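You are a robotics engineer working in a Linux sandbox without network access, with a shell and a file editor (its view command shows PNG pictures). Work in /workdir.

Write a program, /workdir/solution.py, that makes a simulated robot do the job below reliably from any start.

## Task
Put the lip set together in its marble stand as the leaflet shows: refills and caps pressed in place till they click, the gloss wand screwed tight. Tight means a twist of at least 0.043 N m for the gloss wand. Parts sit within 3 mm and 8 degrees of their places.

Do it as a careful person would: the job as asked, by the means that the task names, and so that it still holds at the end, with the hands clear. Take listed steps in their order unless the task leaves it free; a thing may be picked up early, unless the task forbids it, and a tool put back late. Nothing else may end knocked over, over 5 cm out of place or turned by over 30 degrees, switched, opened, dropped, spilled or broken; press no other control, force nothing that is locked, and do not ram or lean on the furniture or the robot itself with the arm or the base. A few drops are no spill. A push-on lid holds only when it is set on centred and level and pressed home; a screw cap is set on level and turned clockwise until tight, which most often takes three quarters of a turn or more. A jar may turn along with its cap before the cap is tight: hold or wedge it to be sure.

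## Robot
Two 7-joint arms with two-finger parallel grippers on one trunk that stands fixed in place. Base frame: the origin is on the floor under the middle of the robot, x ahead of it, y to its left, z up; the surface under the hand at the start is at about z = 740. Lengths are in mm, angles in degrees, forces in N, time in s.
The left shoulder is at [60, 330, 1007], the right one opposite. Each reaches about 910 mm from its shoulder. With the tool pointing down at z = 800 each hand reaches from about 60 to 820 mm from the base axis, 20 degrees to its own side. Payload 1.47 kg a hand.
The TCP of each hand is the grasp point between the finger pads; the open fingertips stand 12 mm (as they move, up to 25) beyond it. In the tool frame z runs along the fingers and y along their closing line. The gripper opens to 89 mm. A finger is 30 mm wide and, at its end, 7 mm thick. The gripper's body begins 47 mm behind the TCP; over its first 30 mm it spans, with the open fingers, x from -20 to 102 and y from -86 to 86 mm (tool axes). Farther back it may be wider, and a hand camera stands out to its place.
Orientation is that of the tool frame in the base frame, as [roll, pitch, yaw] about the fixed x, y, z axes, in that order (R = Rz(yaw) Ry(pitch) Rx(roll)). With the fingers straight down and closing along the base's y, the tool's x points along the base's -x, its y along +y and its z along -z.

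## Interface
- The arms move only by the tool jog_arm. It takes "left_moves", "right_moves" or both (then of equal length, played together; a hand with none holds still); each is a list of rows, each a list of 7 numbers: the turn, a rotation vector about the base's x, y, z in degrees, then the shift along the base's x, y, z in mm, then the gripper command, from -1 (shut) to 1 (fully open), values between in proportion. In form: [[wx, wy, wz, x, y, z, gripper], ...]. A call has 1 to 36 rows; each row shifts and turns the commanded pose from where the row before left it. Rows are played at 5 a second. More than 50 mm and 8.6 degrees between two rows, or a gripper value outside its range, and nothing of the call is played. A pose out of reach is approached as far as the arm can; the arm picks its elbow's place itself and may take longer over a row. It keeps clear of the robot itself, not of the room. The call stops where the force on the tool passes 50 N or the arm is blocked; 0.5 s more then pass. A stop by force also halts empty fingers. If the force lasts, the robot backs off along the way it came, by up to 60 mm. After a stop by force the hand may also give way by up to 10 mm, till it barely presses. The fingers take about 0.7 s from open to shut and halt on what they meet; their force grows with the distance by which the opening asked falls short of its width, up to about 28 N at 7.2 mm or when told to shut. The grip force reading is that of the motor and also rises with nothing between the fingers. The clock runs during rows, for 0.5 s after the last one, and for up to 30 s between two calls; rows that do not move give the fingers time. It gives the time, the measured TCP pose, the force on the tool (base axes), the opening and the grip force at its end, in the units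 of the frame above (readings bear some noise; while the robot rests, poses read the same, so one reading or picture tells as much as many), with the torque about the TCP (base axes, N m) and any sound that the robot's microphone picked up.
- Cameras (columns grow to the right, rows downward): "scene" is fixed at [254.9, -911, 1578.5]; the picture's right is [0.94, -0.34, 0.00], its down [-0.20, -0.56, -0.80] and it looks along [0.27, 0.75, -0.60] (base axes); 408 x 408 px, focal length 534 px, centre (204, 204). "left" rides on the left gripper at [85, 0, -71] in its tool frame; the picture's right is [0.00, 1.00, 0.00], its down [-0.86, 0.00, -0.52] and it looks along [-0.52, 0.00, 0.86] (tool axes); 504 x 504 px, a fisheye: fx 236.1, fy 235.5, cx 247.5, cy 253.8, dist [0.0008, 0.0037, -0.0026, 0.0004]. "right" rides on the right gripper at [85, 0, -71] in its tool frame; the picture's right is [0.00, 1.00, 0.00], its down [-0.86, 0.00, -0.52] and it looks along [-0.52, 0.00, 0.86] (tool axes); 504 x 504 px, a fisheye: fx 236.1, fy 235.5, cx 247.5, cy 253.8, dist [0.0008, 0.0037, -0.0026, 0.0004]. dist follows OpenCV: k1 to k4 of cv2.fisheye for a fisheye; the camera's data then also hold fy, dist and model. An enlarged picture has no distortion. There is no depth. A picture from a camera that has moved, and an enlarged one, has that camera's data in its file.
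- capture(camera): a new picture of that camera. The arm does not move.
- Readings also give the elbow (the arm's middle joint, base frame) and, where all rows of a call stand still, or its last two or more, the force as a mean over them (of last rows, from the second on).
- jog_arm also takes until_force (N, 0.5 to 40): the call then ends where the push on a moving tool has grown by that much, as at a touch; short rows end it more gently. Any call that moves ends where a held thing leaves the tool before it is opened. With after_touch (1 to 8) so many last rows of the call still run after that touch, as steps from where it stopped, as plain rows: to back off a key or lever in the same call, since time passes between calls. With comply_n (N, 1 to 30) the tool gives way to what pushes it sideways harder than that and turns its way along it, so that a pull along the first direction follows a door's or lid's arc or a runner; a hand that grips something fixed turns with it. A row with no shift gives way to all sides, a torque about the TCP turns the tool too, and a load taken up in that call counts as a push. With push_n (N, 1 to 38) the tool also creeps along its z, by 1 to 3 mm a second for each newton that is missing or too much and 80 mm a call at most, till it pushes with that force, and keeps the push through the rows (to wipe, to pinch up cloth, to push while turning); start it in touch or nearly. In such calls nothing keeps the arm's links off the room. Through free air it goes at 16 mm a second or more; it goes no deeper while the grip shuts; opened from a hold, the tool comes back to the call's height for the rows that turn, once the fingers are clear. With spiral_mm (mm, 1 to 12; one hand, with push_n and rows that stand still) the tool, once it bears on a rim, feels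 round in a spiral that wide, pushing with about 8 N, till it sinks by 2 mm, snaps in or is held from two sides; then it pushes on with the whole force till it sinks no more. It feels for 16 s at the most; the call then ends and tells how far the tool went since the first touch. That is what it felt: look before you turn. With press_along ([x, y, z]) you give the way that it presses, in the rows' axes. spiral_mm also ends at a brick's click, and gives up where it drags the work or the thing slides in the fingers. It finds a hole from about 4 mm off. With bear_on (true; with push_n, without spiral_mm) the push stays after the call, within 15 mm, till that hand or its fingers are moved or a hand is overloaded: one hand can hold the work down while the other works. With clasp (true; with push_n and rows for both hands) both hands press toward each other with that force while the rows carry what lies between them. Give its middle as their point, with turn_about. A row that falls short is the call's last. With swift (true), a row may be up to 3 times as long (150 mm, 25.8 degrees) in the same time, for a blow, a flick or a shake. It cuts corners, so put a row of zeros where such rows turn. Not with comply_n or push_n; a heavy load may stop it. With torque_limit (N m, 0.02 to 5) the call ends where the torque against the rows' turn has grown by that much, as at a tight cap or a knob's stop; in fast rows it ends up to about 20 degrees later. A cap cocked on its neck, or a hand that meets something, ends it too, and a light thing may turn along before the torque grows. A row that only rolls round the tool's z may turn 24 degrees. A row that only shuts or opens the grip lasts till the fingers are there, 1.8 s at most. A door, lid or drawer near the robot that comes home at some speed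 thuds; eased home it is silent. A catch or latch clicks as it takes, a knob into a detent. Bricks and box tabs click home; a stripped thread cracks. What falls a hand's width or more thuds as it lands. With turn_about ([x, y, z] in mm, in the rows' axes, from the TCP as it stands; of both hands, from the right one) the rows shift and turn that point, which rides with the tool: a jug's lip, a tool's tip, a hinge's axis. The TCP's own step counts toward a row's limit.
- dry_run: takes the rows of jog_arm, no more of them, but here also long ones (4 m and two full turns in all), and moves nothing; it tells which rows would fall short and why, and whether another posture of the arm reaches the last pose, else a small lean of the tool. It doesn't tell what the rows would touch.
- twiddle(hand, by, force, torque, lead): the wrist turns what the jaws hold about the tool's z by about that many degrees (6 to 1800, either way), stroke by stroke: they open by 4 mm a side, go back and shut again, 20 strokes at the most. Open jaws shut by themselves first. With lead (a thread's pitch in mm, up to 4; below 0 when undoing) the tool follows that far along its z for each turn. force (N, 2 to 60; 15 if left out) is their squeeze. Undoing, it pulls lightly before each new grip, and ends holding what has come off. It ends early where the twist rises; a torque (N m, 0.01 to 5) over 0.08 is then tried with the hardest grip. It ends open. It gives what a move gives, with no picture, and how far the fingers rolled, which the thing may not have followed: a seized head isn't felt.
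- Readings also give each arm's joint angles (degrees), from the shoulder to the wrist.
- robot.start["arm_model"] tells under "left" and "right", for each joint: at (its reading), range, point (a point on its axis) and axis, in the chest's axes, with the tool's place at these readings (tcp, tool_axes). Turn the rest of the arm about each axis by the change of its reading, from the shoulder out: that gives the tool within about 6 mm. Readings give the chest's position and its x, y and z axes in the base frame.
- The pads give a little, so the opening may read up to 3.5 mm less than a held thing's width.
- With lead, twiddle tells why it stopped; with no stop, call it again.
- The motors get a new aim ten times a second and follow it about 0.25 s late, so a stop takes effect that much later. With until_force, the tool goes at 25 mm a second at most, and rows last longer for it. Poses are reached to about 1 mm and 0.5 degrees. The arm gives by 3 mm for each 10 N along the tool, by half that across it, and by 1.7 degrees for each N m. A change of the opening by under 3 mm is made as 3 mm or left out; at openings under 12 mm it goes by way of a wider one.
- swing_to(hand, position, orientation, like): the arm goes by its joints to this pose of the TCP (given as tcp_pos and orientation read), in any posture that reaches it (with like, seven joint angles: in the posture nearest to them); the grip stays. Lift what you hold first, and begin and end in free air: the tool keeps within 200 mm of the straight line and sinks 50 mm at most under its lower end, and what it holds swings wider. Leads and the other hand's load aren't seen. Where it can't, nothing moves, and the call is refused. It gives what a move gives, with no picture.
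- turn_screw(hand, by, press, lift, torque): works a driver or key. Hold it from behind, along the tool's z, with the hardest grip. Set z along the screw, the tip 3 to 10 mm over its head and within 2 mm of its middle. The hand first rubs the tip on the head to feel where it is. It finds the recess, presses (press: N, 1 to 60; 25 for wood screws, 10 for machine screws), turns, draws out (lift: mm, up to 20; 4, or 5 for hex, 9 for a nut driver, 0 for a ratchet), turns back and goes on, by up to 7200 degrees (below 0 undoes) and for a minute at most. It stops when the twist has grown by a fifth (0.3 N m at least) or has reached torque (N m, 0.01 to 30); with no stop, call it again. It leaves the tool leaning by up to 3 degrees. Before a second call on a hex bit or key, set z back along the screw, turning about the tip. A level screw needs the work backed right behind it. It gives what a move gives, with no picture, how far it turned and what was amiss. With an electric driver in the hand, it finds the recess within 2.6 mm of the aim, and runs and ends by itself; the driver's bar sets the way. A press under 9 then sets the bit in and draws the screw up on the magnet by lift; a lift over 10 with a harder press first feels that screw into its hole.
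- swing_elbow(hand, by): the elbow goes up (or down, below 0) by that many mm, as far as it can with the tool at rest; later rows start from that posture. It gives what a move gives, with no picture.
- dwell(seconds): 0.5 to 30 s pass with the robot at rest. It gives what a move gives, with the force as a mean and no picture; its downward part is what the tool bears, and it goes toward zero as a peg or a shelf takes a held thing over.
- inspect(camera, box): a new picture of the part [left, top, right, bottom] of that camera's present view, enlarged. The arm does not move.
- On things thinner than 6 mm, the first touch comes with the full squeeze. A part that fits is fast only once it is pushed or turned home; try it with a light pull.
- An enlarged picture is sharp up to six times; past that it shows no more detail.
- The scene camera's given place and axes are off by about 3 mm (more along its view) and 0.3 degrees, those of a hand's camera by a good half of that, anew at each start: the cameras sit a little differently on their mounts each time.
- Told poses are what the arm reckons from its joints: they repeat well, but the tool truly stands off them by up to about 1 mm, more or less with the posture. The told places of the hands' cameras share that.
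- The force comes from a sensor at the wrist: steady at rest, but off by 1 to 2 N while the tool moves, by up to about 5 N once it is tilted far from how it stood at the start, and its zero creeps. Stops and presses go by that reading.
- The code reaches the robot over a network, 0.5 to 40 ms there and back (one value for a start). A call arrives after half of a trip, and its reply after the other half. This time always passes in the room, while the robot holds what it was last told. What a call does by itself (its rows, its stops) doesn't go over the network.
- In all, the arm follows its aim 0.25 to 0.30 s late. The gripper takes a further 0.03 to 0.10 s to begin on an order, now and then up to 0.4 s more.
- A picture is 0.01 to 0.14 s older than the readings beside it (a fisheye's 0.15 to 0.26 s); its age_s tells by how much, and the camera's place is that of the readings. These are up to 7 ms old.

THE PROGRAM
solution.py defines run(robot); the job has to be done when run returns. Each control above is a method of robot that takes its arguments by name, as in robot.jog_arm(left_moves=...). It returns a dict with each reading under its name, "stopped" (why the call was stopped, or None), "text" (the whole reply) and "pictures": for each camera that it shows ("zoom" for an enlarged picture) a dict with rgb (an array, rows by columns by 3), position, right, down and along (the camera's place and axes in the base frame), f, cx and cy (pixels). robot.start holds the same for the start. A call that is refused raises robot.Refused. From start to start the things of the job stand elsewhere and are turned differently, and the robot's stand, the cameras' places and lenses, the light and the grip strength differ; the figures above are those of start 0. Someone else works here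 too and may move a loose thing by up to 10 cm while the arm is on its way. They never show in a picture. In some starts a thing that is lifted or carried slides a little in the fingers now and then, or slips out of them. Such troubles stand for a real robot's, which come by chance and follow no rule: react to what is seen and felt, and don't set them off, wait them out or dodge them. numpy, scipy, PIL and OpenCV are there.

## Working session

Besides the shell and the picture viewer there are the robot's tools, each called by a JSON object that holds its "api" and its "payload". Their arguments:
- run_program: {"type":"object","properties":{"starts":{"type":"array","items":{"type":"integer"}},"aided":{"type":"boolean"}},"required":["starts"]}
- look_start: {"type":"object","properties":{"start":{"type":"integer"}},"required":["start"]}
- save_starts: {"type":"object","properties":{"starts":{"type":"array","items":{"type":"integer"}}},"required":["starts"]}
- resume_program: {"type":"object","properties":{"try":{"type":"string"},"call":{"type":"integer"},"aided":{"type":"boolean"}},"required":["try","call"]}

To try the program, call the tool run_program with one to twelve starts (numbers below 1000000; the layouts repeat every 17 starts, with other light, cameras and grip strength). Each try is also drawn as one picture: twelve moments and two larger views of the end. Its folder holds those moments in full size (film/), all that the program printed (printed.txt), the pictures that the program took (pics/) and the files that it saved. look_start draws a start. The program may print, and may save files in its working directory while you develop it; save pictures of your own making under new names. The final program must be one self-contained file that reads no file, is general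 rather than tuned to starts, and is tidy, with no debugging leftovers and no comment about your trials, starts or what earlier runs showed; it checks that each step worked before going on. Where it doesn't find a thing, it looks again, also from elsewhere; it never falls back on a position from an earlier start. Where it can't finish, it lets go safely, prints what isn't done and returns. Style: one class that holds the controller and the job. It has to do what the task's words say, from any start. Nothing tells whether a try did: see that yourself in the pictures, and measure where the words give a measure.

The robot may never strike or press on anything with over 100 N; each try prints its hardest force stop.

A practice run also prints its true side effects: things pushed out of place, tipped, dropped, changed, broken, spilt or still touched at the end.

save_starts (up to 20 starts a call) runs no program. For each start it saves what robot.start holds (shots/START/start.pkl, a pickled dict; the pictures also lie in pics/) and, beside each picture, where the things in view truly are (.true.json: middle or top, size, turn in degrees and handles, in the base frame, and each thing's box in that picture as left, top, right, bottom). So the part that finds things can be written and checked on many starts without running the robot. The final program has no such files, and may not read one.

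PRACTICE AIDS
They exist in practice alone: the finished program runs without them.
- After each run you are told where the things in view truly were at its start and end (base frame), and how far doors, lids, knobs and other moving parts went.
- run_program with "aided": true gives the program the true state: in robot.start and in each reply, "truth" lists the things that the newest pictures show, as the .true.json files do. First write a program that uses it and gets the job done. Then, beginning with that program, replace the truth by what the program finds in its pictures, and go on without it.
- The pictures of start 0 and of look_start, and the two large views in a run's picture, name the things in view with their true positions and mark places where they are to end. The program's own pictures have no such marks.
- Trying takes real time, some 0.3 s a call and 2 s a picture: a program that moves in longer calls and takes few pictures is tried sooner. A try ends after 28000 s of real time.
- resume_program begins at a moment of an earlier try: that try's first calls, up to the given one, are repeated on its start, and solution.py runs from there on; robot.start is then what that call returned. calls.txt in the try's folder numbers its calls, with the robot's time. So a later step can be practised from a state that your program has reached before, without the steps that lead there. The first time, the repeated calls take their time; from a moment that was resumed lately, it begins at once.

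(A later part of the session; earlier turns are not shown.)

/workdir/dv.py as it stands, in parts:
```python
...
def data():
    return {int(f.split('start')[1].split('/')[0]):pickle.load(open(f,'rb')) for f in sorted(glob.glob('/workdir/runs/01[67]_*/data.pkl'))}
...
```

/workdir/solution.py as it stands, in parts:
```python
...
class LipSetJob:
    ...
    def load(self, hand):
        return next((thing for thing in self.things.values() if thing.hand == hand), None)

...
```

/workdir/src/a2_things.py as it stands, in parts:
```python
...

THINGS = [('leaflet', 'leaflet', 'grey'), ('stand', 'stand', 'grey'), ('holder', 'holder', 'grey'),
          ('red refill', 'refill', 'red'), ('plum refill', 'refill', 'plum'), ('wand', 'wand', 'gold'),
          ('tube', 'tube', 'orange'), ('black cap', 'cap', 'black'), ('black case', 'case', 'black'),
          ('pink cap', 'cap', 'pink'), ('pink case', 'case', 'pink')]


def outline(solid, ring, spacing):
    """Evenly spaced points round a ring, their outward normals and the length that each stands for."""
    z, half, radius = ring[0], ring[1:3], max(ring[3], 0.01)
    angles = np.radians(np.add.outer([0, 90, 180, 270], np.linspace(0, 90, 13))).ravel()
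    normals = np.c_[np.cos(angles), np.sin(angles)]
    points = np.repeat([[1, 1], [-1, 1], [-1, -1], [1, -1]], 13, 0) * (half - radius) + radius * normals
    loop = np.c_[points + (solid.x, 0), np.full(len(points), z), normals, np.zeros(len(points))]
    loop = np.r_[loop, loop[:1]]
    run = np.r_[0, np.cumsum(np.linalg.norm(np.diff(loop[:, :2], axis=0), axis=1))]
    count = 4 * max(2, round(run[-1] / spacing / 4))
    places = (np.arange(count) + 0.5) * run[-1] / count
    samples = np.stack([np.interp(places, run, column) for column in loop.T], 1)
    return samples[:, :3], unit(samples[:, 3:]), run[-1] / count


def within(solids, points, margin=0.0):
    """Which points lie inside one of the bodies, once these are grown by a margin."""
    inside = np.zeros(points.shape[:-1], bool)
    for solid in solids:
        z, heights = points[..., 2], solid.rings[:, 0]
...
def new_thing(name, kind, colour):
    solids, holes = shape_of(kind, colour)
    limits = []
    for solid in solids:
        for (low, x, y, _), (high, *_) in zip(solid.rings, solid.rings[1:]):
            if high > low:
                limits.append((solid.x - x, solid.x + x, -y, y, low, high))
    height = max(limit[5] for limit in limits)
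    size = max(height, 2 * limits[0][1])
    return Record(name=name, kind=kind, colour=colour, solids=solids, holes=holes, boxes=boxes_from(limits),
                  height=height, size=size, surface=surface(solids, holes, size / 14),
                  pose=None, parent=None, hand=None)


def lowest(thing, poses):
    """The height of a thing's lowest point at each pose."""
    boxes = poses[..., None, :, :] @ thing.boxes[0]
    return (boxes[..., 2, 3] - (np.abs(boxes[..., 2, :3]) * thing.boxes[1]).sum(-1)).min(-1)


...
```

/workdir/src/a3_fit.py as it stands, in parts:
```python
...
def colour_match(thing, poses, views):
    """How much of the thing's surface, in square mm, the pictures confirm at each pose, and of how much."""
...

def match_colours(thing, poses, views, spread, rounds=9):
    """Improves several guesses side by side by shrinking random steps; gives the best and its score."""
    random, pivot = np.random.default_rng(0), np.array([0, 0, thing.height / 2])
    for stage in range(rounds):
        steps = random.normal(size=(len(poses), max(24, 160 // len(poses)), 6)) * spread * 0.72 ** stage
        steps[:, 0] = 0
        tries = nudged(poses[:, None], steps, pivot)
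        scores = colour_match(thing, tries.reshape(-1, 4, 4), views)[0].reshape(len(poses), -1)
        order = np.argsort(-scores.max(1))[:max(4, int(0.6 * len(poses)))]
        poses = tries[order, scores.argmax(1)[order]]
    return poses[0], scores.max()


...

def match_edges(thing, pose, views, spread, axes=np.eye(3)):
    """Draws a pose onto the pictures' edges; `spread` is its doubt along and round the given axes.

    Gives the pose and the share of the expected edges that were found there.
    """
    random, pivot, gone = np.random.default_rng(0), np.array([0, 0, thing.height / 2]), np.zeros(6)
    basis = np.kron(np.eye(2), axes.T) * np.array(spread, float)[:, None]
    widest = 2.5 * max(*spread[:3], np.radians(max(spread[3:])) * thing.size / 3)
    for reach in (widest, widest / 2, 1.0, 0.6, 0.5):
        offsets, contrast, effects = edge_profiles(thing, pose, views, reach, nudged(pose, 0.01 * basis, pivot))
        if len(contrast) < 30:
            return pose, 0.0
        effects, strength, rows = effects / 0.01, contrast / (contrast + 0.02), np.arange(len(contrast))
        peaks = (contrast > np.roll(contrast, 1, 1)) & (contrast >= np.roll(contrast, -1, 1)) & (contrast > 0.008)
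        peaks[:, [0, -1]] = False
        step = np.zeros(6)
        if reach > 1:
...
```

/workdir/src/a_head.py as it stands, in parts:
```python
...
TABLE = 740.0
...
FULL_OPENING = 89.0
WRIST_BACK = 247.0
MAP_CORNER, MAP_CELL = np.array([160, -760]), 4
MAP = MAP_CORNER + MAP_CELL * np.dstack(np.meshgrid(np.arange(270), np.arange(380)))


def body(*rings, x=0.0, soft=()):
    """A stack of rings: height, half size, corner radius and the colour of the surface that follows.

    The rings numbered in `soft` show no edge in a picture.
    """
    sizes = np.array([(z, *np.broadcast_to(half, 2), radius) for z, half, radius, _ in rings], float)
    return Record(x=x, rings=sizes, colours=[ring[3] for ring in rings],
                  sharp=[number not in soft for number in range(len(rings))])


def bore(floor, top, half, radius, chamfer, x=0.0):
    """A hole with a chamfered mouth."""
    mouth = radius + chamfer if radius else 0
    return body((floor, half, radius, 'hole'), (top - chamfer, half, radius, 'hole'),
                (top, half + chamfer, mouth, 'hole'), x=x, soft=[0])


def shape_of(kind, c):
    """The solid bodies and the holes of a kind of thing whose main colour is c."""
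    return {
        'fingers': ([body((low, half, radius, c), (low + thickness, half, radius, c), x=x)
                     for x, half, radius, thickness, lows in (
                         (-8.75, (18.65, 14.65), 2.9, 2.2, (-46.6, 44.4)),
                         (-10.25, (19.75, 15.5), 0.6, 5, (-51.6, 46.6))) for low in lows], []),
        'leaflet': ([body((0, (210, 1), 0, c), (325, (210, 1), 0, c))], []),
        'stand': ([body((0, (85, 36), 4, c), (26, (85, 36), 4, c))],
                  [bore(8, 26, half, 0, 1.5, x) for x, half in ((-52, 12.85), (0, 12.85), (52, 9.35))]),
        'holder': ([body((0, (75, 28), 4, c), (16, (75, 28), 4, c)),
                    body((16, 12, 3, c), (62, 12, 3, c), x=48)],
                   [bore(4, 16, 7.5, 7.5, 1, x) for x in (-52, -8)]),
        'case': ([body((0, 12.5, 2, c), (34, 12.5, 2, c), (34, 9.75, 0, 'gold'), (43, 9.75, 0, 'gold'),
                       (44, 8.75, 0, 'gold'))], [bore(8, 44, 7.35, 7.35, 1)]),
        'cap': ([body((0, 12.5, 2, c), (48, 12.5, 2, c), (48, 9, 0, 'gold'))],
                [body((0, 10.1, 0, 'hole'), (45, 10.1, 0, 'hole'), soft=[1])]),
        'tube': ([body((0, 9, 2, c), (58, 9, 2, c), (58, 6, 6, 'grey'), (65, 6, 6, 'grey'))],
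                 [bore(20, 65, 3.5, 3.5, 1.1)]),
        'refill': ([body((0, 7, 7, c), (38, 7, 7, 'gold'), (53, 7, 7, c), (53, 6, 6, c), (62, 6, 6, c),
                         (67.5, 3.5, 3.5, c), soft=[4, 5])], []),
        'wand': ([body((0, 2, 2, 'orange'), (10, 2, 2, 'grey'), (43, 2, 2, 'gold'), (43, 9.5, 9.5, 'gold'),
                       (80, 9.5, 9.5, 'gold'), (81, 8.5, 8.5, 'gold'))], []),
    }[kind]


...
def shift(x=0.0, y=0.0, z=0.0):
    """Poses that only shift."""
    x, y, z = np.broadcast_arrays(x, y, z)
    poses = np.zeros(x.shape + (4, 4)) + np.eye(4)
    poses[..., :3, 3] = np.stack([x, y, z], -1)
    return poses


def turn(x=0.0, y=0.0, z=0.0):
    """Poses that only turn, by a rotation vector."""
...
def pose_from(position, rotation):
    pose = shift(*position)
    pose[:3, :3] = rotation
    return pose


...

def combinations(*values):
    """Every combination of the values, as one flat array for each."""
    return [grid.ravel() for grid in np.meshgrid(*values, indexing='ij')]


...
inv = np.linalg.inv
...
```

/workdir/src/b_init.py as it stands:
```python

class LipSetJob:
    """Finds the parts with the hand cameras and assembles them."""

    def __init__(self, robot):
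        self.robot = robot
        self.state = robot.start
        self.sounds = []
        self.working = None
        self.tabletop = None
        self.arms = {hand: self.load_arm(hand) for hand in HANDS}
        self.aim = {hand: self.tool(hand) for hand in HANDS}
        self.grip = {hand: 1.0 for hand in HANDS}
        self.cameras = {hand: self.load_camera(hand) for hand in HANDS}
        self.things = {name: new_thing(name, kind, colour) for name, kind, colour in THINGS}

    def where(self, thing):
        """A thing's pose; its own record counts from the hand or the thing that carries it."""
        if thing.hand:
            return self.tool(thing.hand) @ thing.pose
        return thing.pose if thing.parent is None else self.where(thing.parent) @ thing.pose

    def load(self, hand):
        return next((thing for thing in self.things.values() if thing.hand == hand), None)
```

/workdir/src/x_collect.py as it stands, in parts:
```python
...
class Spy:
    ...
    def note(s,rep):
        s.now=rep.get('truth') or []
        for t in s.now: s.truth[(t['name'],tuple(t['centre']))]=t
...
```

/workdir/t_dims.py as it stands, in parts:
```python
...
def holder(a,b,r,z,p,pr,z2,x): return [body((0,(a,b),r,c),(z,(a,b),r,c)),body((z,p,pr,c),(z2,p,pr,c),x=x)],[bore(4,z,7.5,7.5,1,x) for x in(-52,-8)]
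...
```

```bash
cd /workdir; for r in 010 012; do sed -n '/^def run/,$p' runs/${r}_start7/solution.py; cut -c1-170 runs/${r}_start7/printed.txt | tail -22; done; python - <<'E'
import pickle
d=pickle.load(open('/workdir/shots/7/start.pkl','rb')); print(list(d)); 
d=pickle.load(open('/workdir/runs/017_start103/data.pkl','rb')); print(d['truth'][3]); print(set(t['name'] for t in d['truth']))
E
```

```text
def run(robot):
    x=Y(robot); S=np.array([490,29,0.]); a=ax(-46); h='right'; R=down(-46+270)
    def push(f,n=5,**k):
        x.jog(h,[[0]*6+[x.grip[h]]]*n,push_n=f,**k); x.cmd[h]=x.pose(h); x.show(h,f'push {f}')
    for off,fs in [(0,[10,14,18,22,26,30,34]),(-52,[30])]:
        T=S+a*off
        x.move(h,T+[0,0,880],R,g=G(26)); x.move(h,T+[0,0,821.5]); x.hold(h,-1)
        for f in fs:
            push(f,10 if f<30 else 15); x.say('refill',T)
            if 'heard' in x.last: break
        x.zoom(h,T+[0,0,800],45,f'refill{off}_in')
        x.hold(h,G(26)); x.show(h,'open'); x.up(h,880); x.say('refill',T)
    # wand
    x.up(h); x.pick(h,np.array([566.5,-310,812+24.]),down(-113+270),19)
    T=S+a*52
    x.move(h,T+[0,0,950],R,step=20); x.show(h,'carried')
    x.move(h,T+[0,0,813+77+8]); x.say('wand'); x.zoom(h,T+[0,0,830],45,'wand_hover')
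    x.move(h,T+[0,0,830],step=2,until_force=6); x.show(h,'in'); x.say('wand'); x.zoom(h,T+[0,0,830],45,'wand_in')
    x.save()
push 10 t 123.5 [490.7, 29.4, 822.1] [179.9, -0.2, 44.1] F [-2.8, -2.2, 10.3] T [-0.09, 0.15, 0.0] w 14.0 27.6 stop 
    truth lipstick refill [491.0, 29.0, 791.0] -37.0 0 [757.0, 825.0]
push 14 t 126.1 [490.9, 29.6, 822.0] [179.9, -0.2, 44.1] F [-4.6, -4.3, 15.5] T [-0.1, 0.26, 0.0] w 14.0 27.7 stop 
    truth lipstick refill [491.0, 30.0, 791.0] -37.0 0 [757.0, 825.0]
push 18 t 128.7 [491.1, 30.2, 820.9] [179.9, -0.2, 44.1] F [-6.4, -5.7, 19.0] T [-0.12, 0.27, -0.01] w 14.0 28.0 stop 
    >> ['heard: snap'] ['heard']
    truth lipstick refill [491.0, 30.0, 790.0] -37.0 1 [756.0, 824.0]
Traceback (most recent call last):
  File "solution.py", line 132, in run
    x.zoom(h,T+[0,0,800],45,f'refill{off}_in')
    ~~~~~~^^^^^^^^^^^^^^^^^^^^^^^^^^^^^^^^^^^^
  File "solution.py", line 39, in zoom
    cam=s.r.start['pictures']['scene'] if name=='scene' else s.handcam(name)
                                                             ~~~~~~~~~^^^^^^
  File "solution.py", line 36, in handcam
    p,R=s.pose(h); c=dict(s.r.start['pictures'][h]) if not hasattr(s,'c0') else dict(s.c0)
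                          ~~~~~~~~~~~~~~~~~~~~~^^^
KeyError: 'right'
def run(robot):
    x=Y(robot); S=np.array([490.3,29.3,0.]); a=ax(-46); h='right'; R=down(-46+270)
    def push(f,n=5,**k):
        x.jog(h,[[0]*6+[x.grip[h]]]*n,push_n=f,**k); x.cmd[h]=x.pose(h); x.show(h,f'push {f}')
    x.last=robot.twiddle(hand=h,by=720,force=15,torque=0.06,lead=2); x.show(h,'twiddle'); x.say('wand'); x.say('tube'); x.say('stand'); print(x.last[h+'_joint angles'])
    x.cmd[h]=x.pose(h); x.grip[h]=G(28)
    x.zoom(h,S+a*52+[0,0,830],45,'wand_done')
    x.up(h,900); x.say('wand')
    T=S-a*52
    x.move(h,T+[0,0,900],R,g=G(26)); x.move(h,T+[0,0,821.5]); x.show(h,'around'); x.hold(h,-1); x.show(h,'shut')
    for f in [10,14,16,18,20,22,24,26]:
        push(f,8,comply_n=2); x.say('refill',T)
        if 'heard' in x.last: break
    x.hold(h,G(26)); x.up(h,900); x.say('refill',T)
    x.save()
twiddle t 197.6 [525.5, -7.6, 840.5] [-179.7, -0.3, -82.0] F [0.4, -0.4, 0.2] T [0.05, 0.06, 0.0] w 28.4 0.2 stop the twist at the wrist rose to the torque asked for
    >> ['fingers rolled: 514.0', 'strokes: 5'] ['fingers rolled', 'strokes']
    truth gloss wand [526.0, -8.0, 802.0] 151.0 0 [761.0, 842.0]
    truth lip gloss tube [526.0, -8.0, 780.0] 45.0 0 [748.0, 813.0]
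    truth marble lipstick stand [490.0, 29.0, 753.0] -46.0 0 [740.0, 766.0]
[50.6, 27.5, -18.0, 103.3, 10.1, 50.7, 110.1]
    truth gloss wand [526.0, -8.0, 802.0] 151.0 0 [761.0, 842.0]
around t 203.7 [453.7, 66.2, 821.1] [-180.0, -0.1, 43.8] F [-0.1, 0.1, 0.2] T [0.0, -0.02, -0.01] w 25.6 0.0 stop 
shut t 204.9 [453.9, 65.7, 820.8] [-180.0, -0.1, 43.8] F [0.1, -0.1, -0.1] T [0.05, 0.02, 0.0] w 13.6 28.4 stop 
push 10 t 207.1 [454.4, 67.2, 820.5] [-180.0, 0.2, 43.8] F [-0.5, -0.7, 9.8] T [-0.01, 0.04, 0.01] w 13.6 27.6 stop 
    truth lipstick refill [455.0, 67.0, 791.0] -34.0 0 [757.0, 825.0]
push 14 t 209.3 [454.7, 67.4, 820.3] [-180.0, 0.1, 43.8] F [-1.6, -1.2, 14.1] T [-0.04, 0.11, 0.0] w 13.6 28.2 stop 
    truth lipstick refill [455.0, 67.0, 791.0] -34.0 0 [757.0, 825.0]
push 16 t 211.4 [454.3, 66.8, 819.2] [180.0, -0.1, 43.8] F [-1.0, -1.0, 15.2] T [-0.03, 0.07, 0.0] w 13.6 28.2 stop 
    >> ['heard: snap'] ['heard']
    truth lipstick refill [454.0, 67.0, 790.0] -34.0 0 [756.0, 824.0]
    truth lipstick refill [454.0, 67.0, 790.0] -34.0 0 [756.0, 824.0]
['stopped', 'text', 't', 'left_tcp_pos', 'left_orientation', 'left_force', 'left_wrist_torque', 'left_width', 'left_finger_force', 'left_joint angles', 'left_elbow', 'right_tcp_pos', 'right_orientation', 'right_force', 'right_wrist_torque', 'right_width', 'right_finger_force', 'right_joint angles', 'right_elbow', 'chest position', 'chest axes', 'pictures', 'arm_model']
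{'name': 'lip gloss tube', 'centre': [595.0, -5.0, 772.0], 'size': [18.0, 18.0, 65.0], 'yaw': 93.0, 'tilt': 0, 'foot_top_z': [740.0, 805.0]}
{'gloss wand', 'lipstick refill', 'lipstick case', 'square lipstick cap', 'marble lipstick stand', 'refill holder', 'lip set leaflet', 'lip gloss tube'}
```

```bash
cd /workdir/src; cp -r ../src ../src_v0; python - <<'E'
s=open('a_head.py').read()
s=s.replace("(-8.75, (18.65, 14.65), 2.9, 2.2, (-46.6, 44.4))","(-7.6, (18.75, 14.75), 2.9, 2.2, (-46.9, 44.7))").replace("(-10.25, (19.75, 15.5), 0.6, 5, (-51.6, 46.6))","(-9.1, (19.85, 15.6), 0.6, 5, (-51.9, 46.9))")
s=s.replace("(75, 28), 4, c), (16, (75, 28), 4, c))","(75, 28), 4.7, c), (16, (75, 28), 4.7, c))").replace("body((16, 12, 3, c), (62, 12, 3, c), x=48)","body((16, 12, 4, c), (62, 12, 4, c), x=48)")
s=s.replace("""(43, 9.75, 0, 'gold'),
                       (44, 8.75, 0, 'gold'))], [bore(8, 44, 7.35, 7.35, 1)]""","""(43.1, 9.75, 0, 'gold'),
                       (44, 8.9, 0, 'gold'))], [bore(8, 44, 7.3, 7.3, 1)]""")
s=s.replace("[body((0, 10.1, 0, 'hole'), (45, 10.1, 0, 'hole'), soft=[1])]","[body((0, 10.6, 0, 'hole'), (45, 10.1, 0, 'hole'), soft=[1])]")
s=s.replace("(58, 9, 2, c), (58, 6, 6, 'grey'), (65, 6, 6, 'grey'))","(56, 9, 2, c), (56, 6.2, 6.2, 'grey'), (65, 6.2, 6.2, 'grey'))").replace("3.5, 3.5, 1.1)","3.5, 3.5, 1.2)")
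s=s.replace("(0, 12.85), (52, 9.35)","(0, 12.8), (52, 9.3)").replace("(-52, 12.85)","(-52, 12.8)")
s=s.replace("WRIST_BACK = 247.0\n","WRIST_BACK = 247.0\nOVERHEAD = TABLE + 88.0\n")
s=s.replace('''def body(*rings''','''THINGS = [('leaflet', 'leaflet', 'grey'), ('stand', 'stand', 'grey'), ('holder', 'holder', 'grey'),
          ('red refill', 'refill', 'red'), ('plum refill', 'refill', 'plum'), ('wand', 'wand', 'gold'),
          ('tube', 'tube', 'orange'), ('black cap', 'cap', 'black'), ('black case', 'case', 'black'),
          ('pink cap', 'cap', 'pink'), ('pink case', 'case', 'pink')]

# The leaflet's steps in their order: the part, the thing that takes it, and the place of its foot there.
SEATS = {'black case': ('stand', (-52, 0, 8)), 'pink case': ('stand', (0, 0, 8)), 'tube': ('stand', (52, 0, 8)),
         'red refill': ('black case', (0, 0, 8)), 'plum refill': ('pink case', (0, 0, 8)),
         'black cap': ('black case', (0, 0, 34)), 'pink cap': ('pink case', (0, 0, 34)),
         'wand': ('tube', (0, 0, 13))}

# Where parts wait in the holder.
STOCK = {'red refill': (-8, 0, 4), 'plum refill': (-52, 0, 4), 'wand': (48, 0, 19)}

# A part is gripped across its `width`, within its `band`, and above what is `sunk` in its seat. Counted
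# from its final place, it meets the seat at `entry`, rests at `loose` and may be let go at `drop`.
HANDLING = {
    'case': Record(width=25, band=(0, 34), sunk=18, entry=18, loose=0, drop=8, round=False, fastening=None),
    'tube': Record(width=18, band=(0, 56), sunk=18, entry=18, loose=0, drop=8, round=False, fastening=None),
    'refill': Record(width=14, band=(0, 53), sunk=36, entry=36, loose=1, drop=20, round=True, fastening='press'),
    'cap': Record(width=25, band=(0, 48), sunk=2, entry=10, loose=2, drop=0, round=False, fastening='press'),
    'wand': Record(width=19, band=(43, 80), sunk=45, entry=52, loose=5, drop=0, round=True, fastening='screw')}


def body(*rings''',1)
s=s.replace('''def combinations(''','''def upright(pose):
    return abs(pose[2, 2]) > 0.9


def mean_pose(poses):
    return pose_from(np.mean(poses, 0)[:3, 3], Rotation.from_matrix(np.array(poses)[:, :3, :3]).mean().as_matrix())


def combinations(''',1)
open('a_head.py','w').write(s)

s=open('a2_things.py').read()
s=s[:s.index('THINGS = ')]+s[s.index('def outline'):]
s=s.replace("pose=None, parent=None, hand=None)","how=HANDLING.get(kind), pose=None, parent=None, hand=None, fast=False)")
s=s.replace('''def lowest(thing, poses):
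    """The height of a thing's lowest point at each pose."""
    boxes = poses[..., None, :, :] @ thing.boxes[0]
    return (boxes[..., 2, 3] - (np.abs(boxes[..., 2, :3]) * thing.boxes[1]).sum(-1)).min(-1)
''','''def middle(thing, pose):
    return pose[:3, 3] + pose[:3, 2] * thing.height / 2


def lowest(boxes, poses):
    """The height of the boxes' lowest point at each pose."""
    placed = poses[..., None, :, :] @ boxes[0]
    return (placed[..., 2, 3] - (np.abs(placed[..., 2, :3]) * boxes[1]).sum(-1)).min(-1)


def highest(boxes, poses):
    return -lowest(boxes, turn(x=180) @ poses)


# Pictures
''')
open('a2_things.py','w').write(s)

s=open('a3_fit.py').read()
s=s.replace('''def match_colours(thing, poses, views, spread, rounds=9):
    """Improves several guesses side by side by shrinking random steps; gives the best and its score."""
    random, pivot = np.random.default_rng(0), np.array([0, 0, thing.height / 2])
    for stage in range(rounds):
        steps = random.normal(size=(len(poses), max(24, 160 // len(poses)), 6)) * spread * 0.72 ** stage''','''def freedom(spread, axes=np.eye(3)):
    """The six steps that a pose is in doubt by: `spread` along and round the given axes."""
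    return np.kron(np.eye(2), axes.T) * np.array(spread, float)[:, None]


def match_colours(thing, poses, views, basis):
    """Improves several guesses side by side by shrinking random steps; gives the best and its score."""
    random, pivot = np.random.default_rng(0), np.array([0, 0, thing.height / 2])
    for stage in range(9):
        steps = random.normal(size=(len(poses), max(24, 160 // len(poses)), 6)) @ basis * 0.72 ** stage''')
s=s.replace('''def match_edges(thing, pose, views, spread, axes=np.eye(3)):
    """Draws a pose onto the pictures' edges; `spread` is its doubt along and round the given axes.

    Gives the pose and the share of the expected edges that were found there.
    """''','''def match_edges(thing, pose, views, basis):
    """Draws a pose onto the pictures' edges; gives it and the share of the expected edges found there."""''')
s=s.replace('''    basis = np.kron(np.eye(2), axes.T) * np.array(spread, float)[:, None]
    widest = 2.5 * max(*spread[:3], np.radians(max(spread[3:])) * thing.size / 3)
''','''    spread = np.linalg.norm(basis, axis=1)
    widest = 2.5 * max(*spread[:3], np.radians(max(spread[3:])) * thing.size / 3)
''')
s=s.rstrip()+'''


def fit(thing, poses, views, rough, fine):
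    """The best pose near the given ones, by colours and then by edges, and how well it fits, up to 1."""
    pose = match_colours(thing, poses, views, rough)[0] if rough is not None else poses[0]
    poses, supports = zip(*[match_edges(thing, pose, [view], fine) for view in views])
    pose = mean_pose(poses)
    score, total = colour_match(thing, pose[None], views)
    return Record(pose=pose, support=np.mean(supports), colour=np.mean(score / total),
                  quality=(np.mean(supports) + np.mean(score / total)) / 2)
'''
open('a3_fit.py','w').write(s)

s=open('b_init.py').read()
s+='''    def note(self, thing, pose, parent=None, hand=None):
        thing.parent, thing.hand, thing.pose = parent, hand, np.eye(4)
        if parent or hand:
            pose = inv(self.where(thing)) @ pose
        thing.pose = pose

    def taker(self, part):
        return self.things[SEATS[part.name][0]]

    def seats(self, part):
        """The poses, alike but for a turn, that a part may end in."""
        sides = turn(z=np.arange(0, 360, 15 if part.how.round else 90))
        return self.where(self.taker(part)) @ shift(*SEATS[part.name][1]) @ sides

    def family(self, thing):
        """The thing and all that it carries."""
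        return [thing] + [member for other in self.things.values() if other.parent is thing
                          for member in self.family(other)]

'''
s=s.replace("return next((thing for thing in self.things.values() if thing.hand == hand), None)\n","return next((thing for thing in self.things.values() if thing.hand == hand), None)\n")
open('b_init.py','w').write(s)
E
tail -32 b_init.py | head -16
```

```text
        self.grip = {hand: 1.0 for hand in HANDS}
        self.cameras = {hand: self.load_camera(hand) for hand in HANDS}
        self.things = {name: new_thing(name, kind, colour) for name, kind, colour in THINGS}

    def where(self, thing):
        """A thing's pose; its own record counts from the hand or the thing that carries it."""
        if thing.hand:
            return self.tool(thing.hand) @ thing.pose
        return thing.pose if thing.parent is None else self.where(thing.parent) @ thing.pose

    def load(self, hand):
        return next((thing for thing in self.things.values() if thing.hand == hand), None)

    def note(self, thing, pose, parent=None, hand=None):
        thing.parent, thing.hand, thing.pose = parent, hand, np.eye(4)
        if parent or hand:
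```

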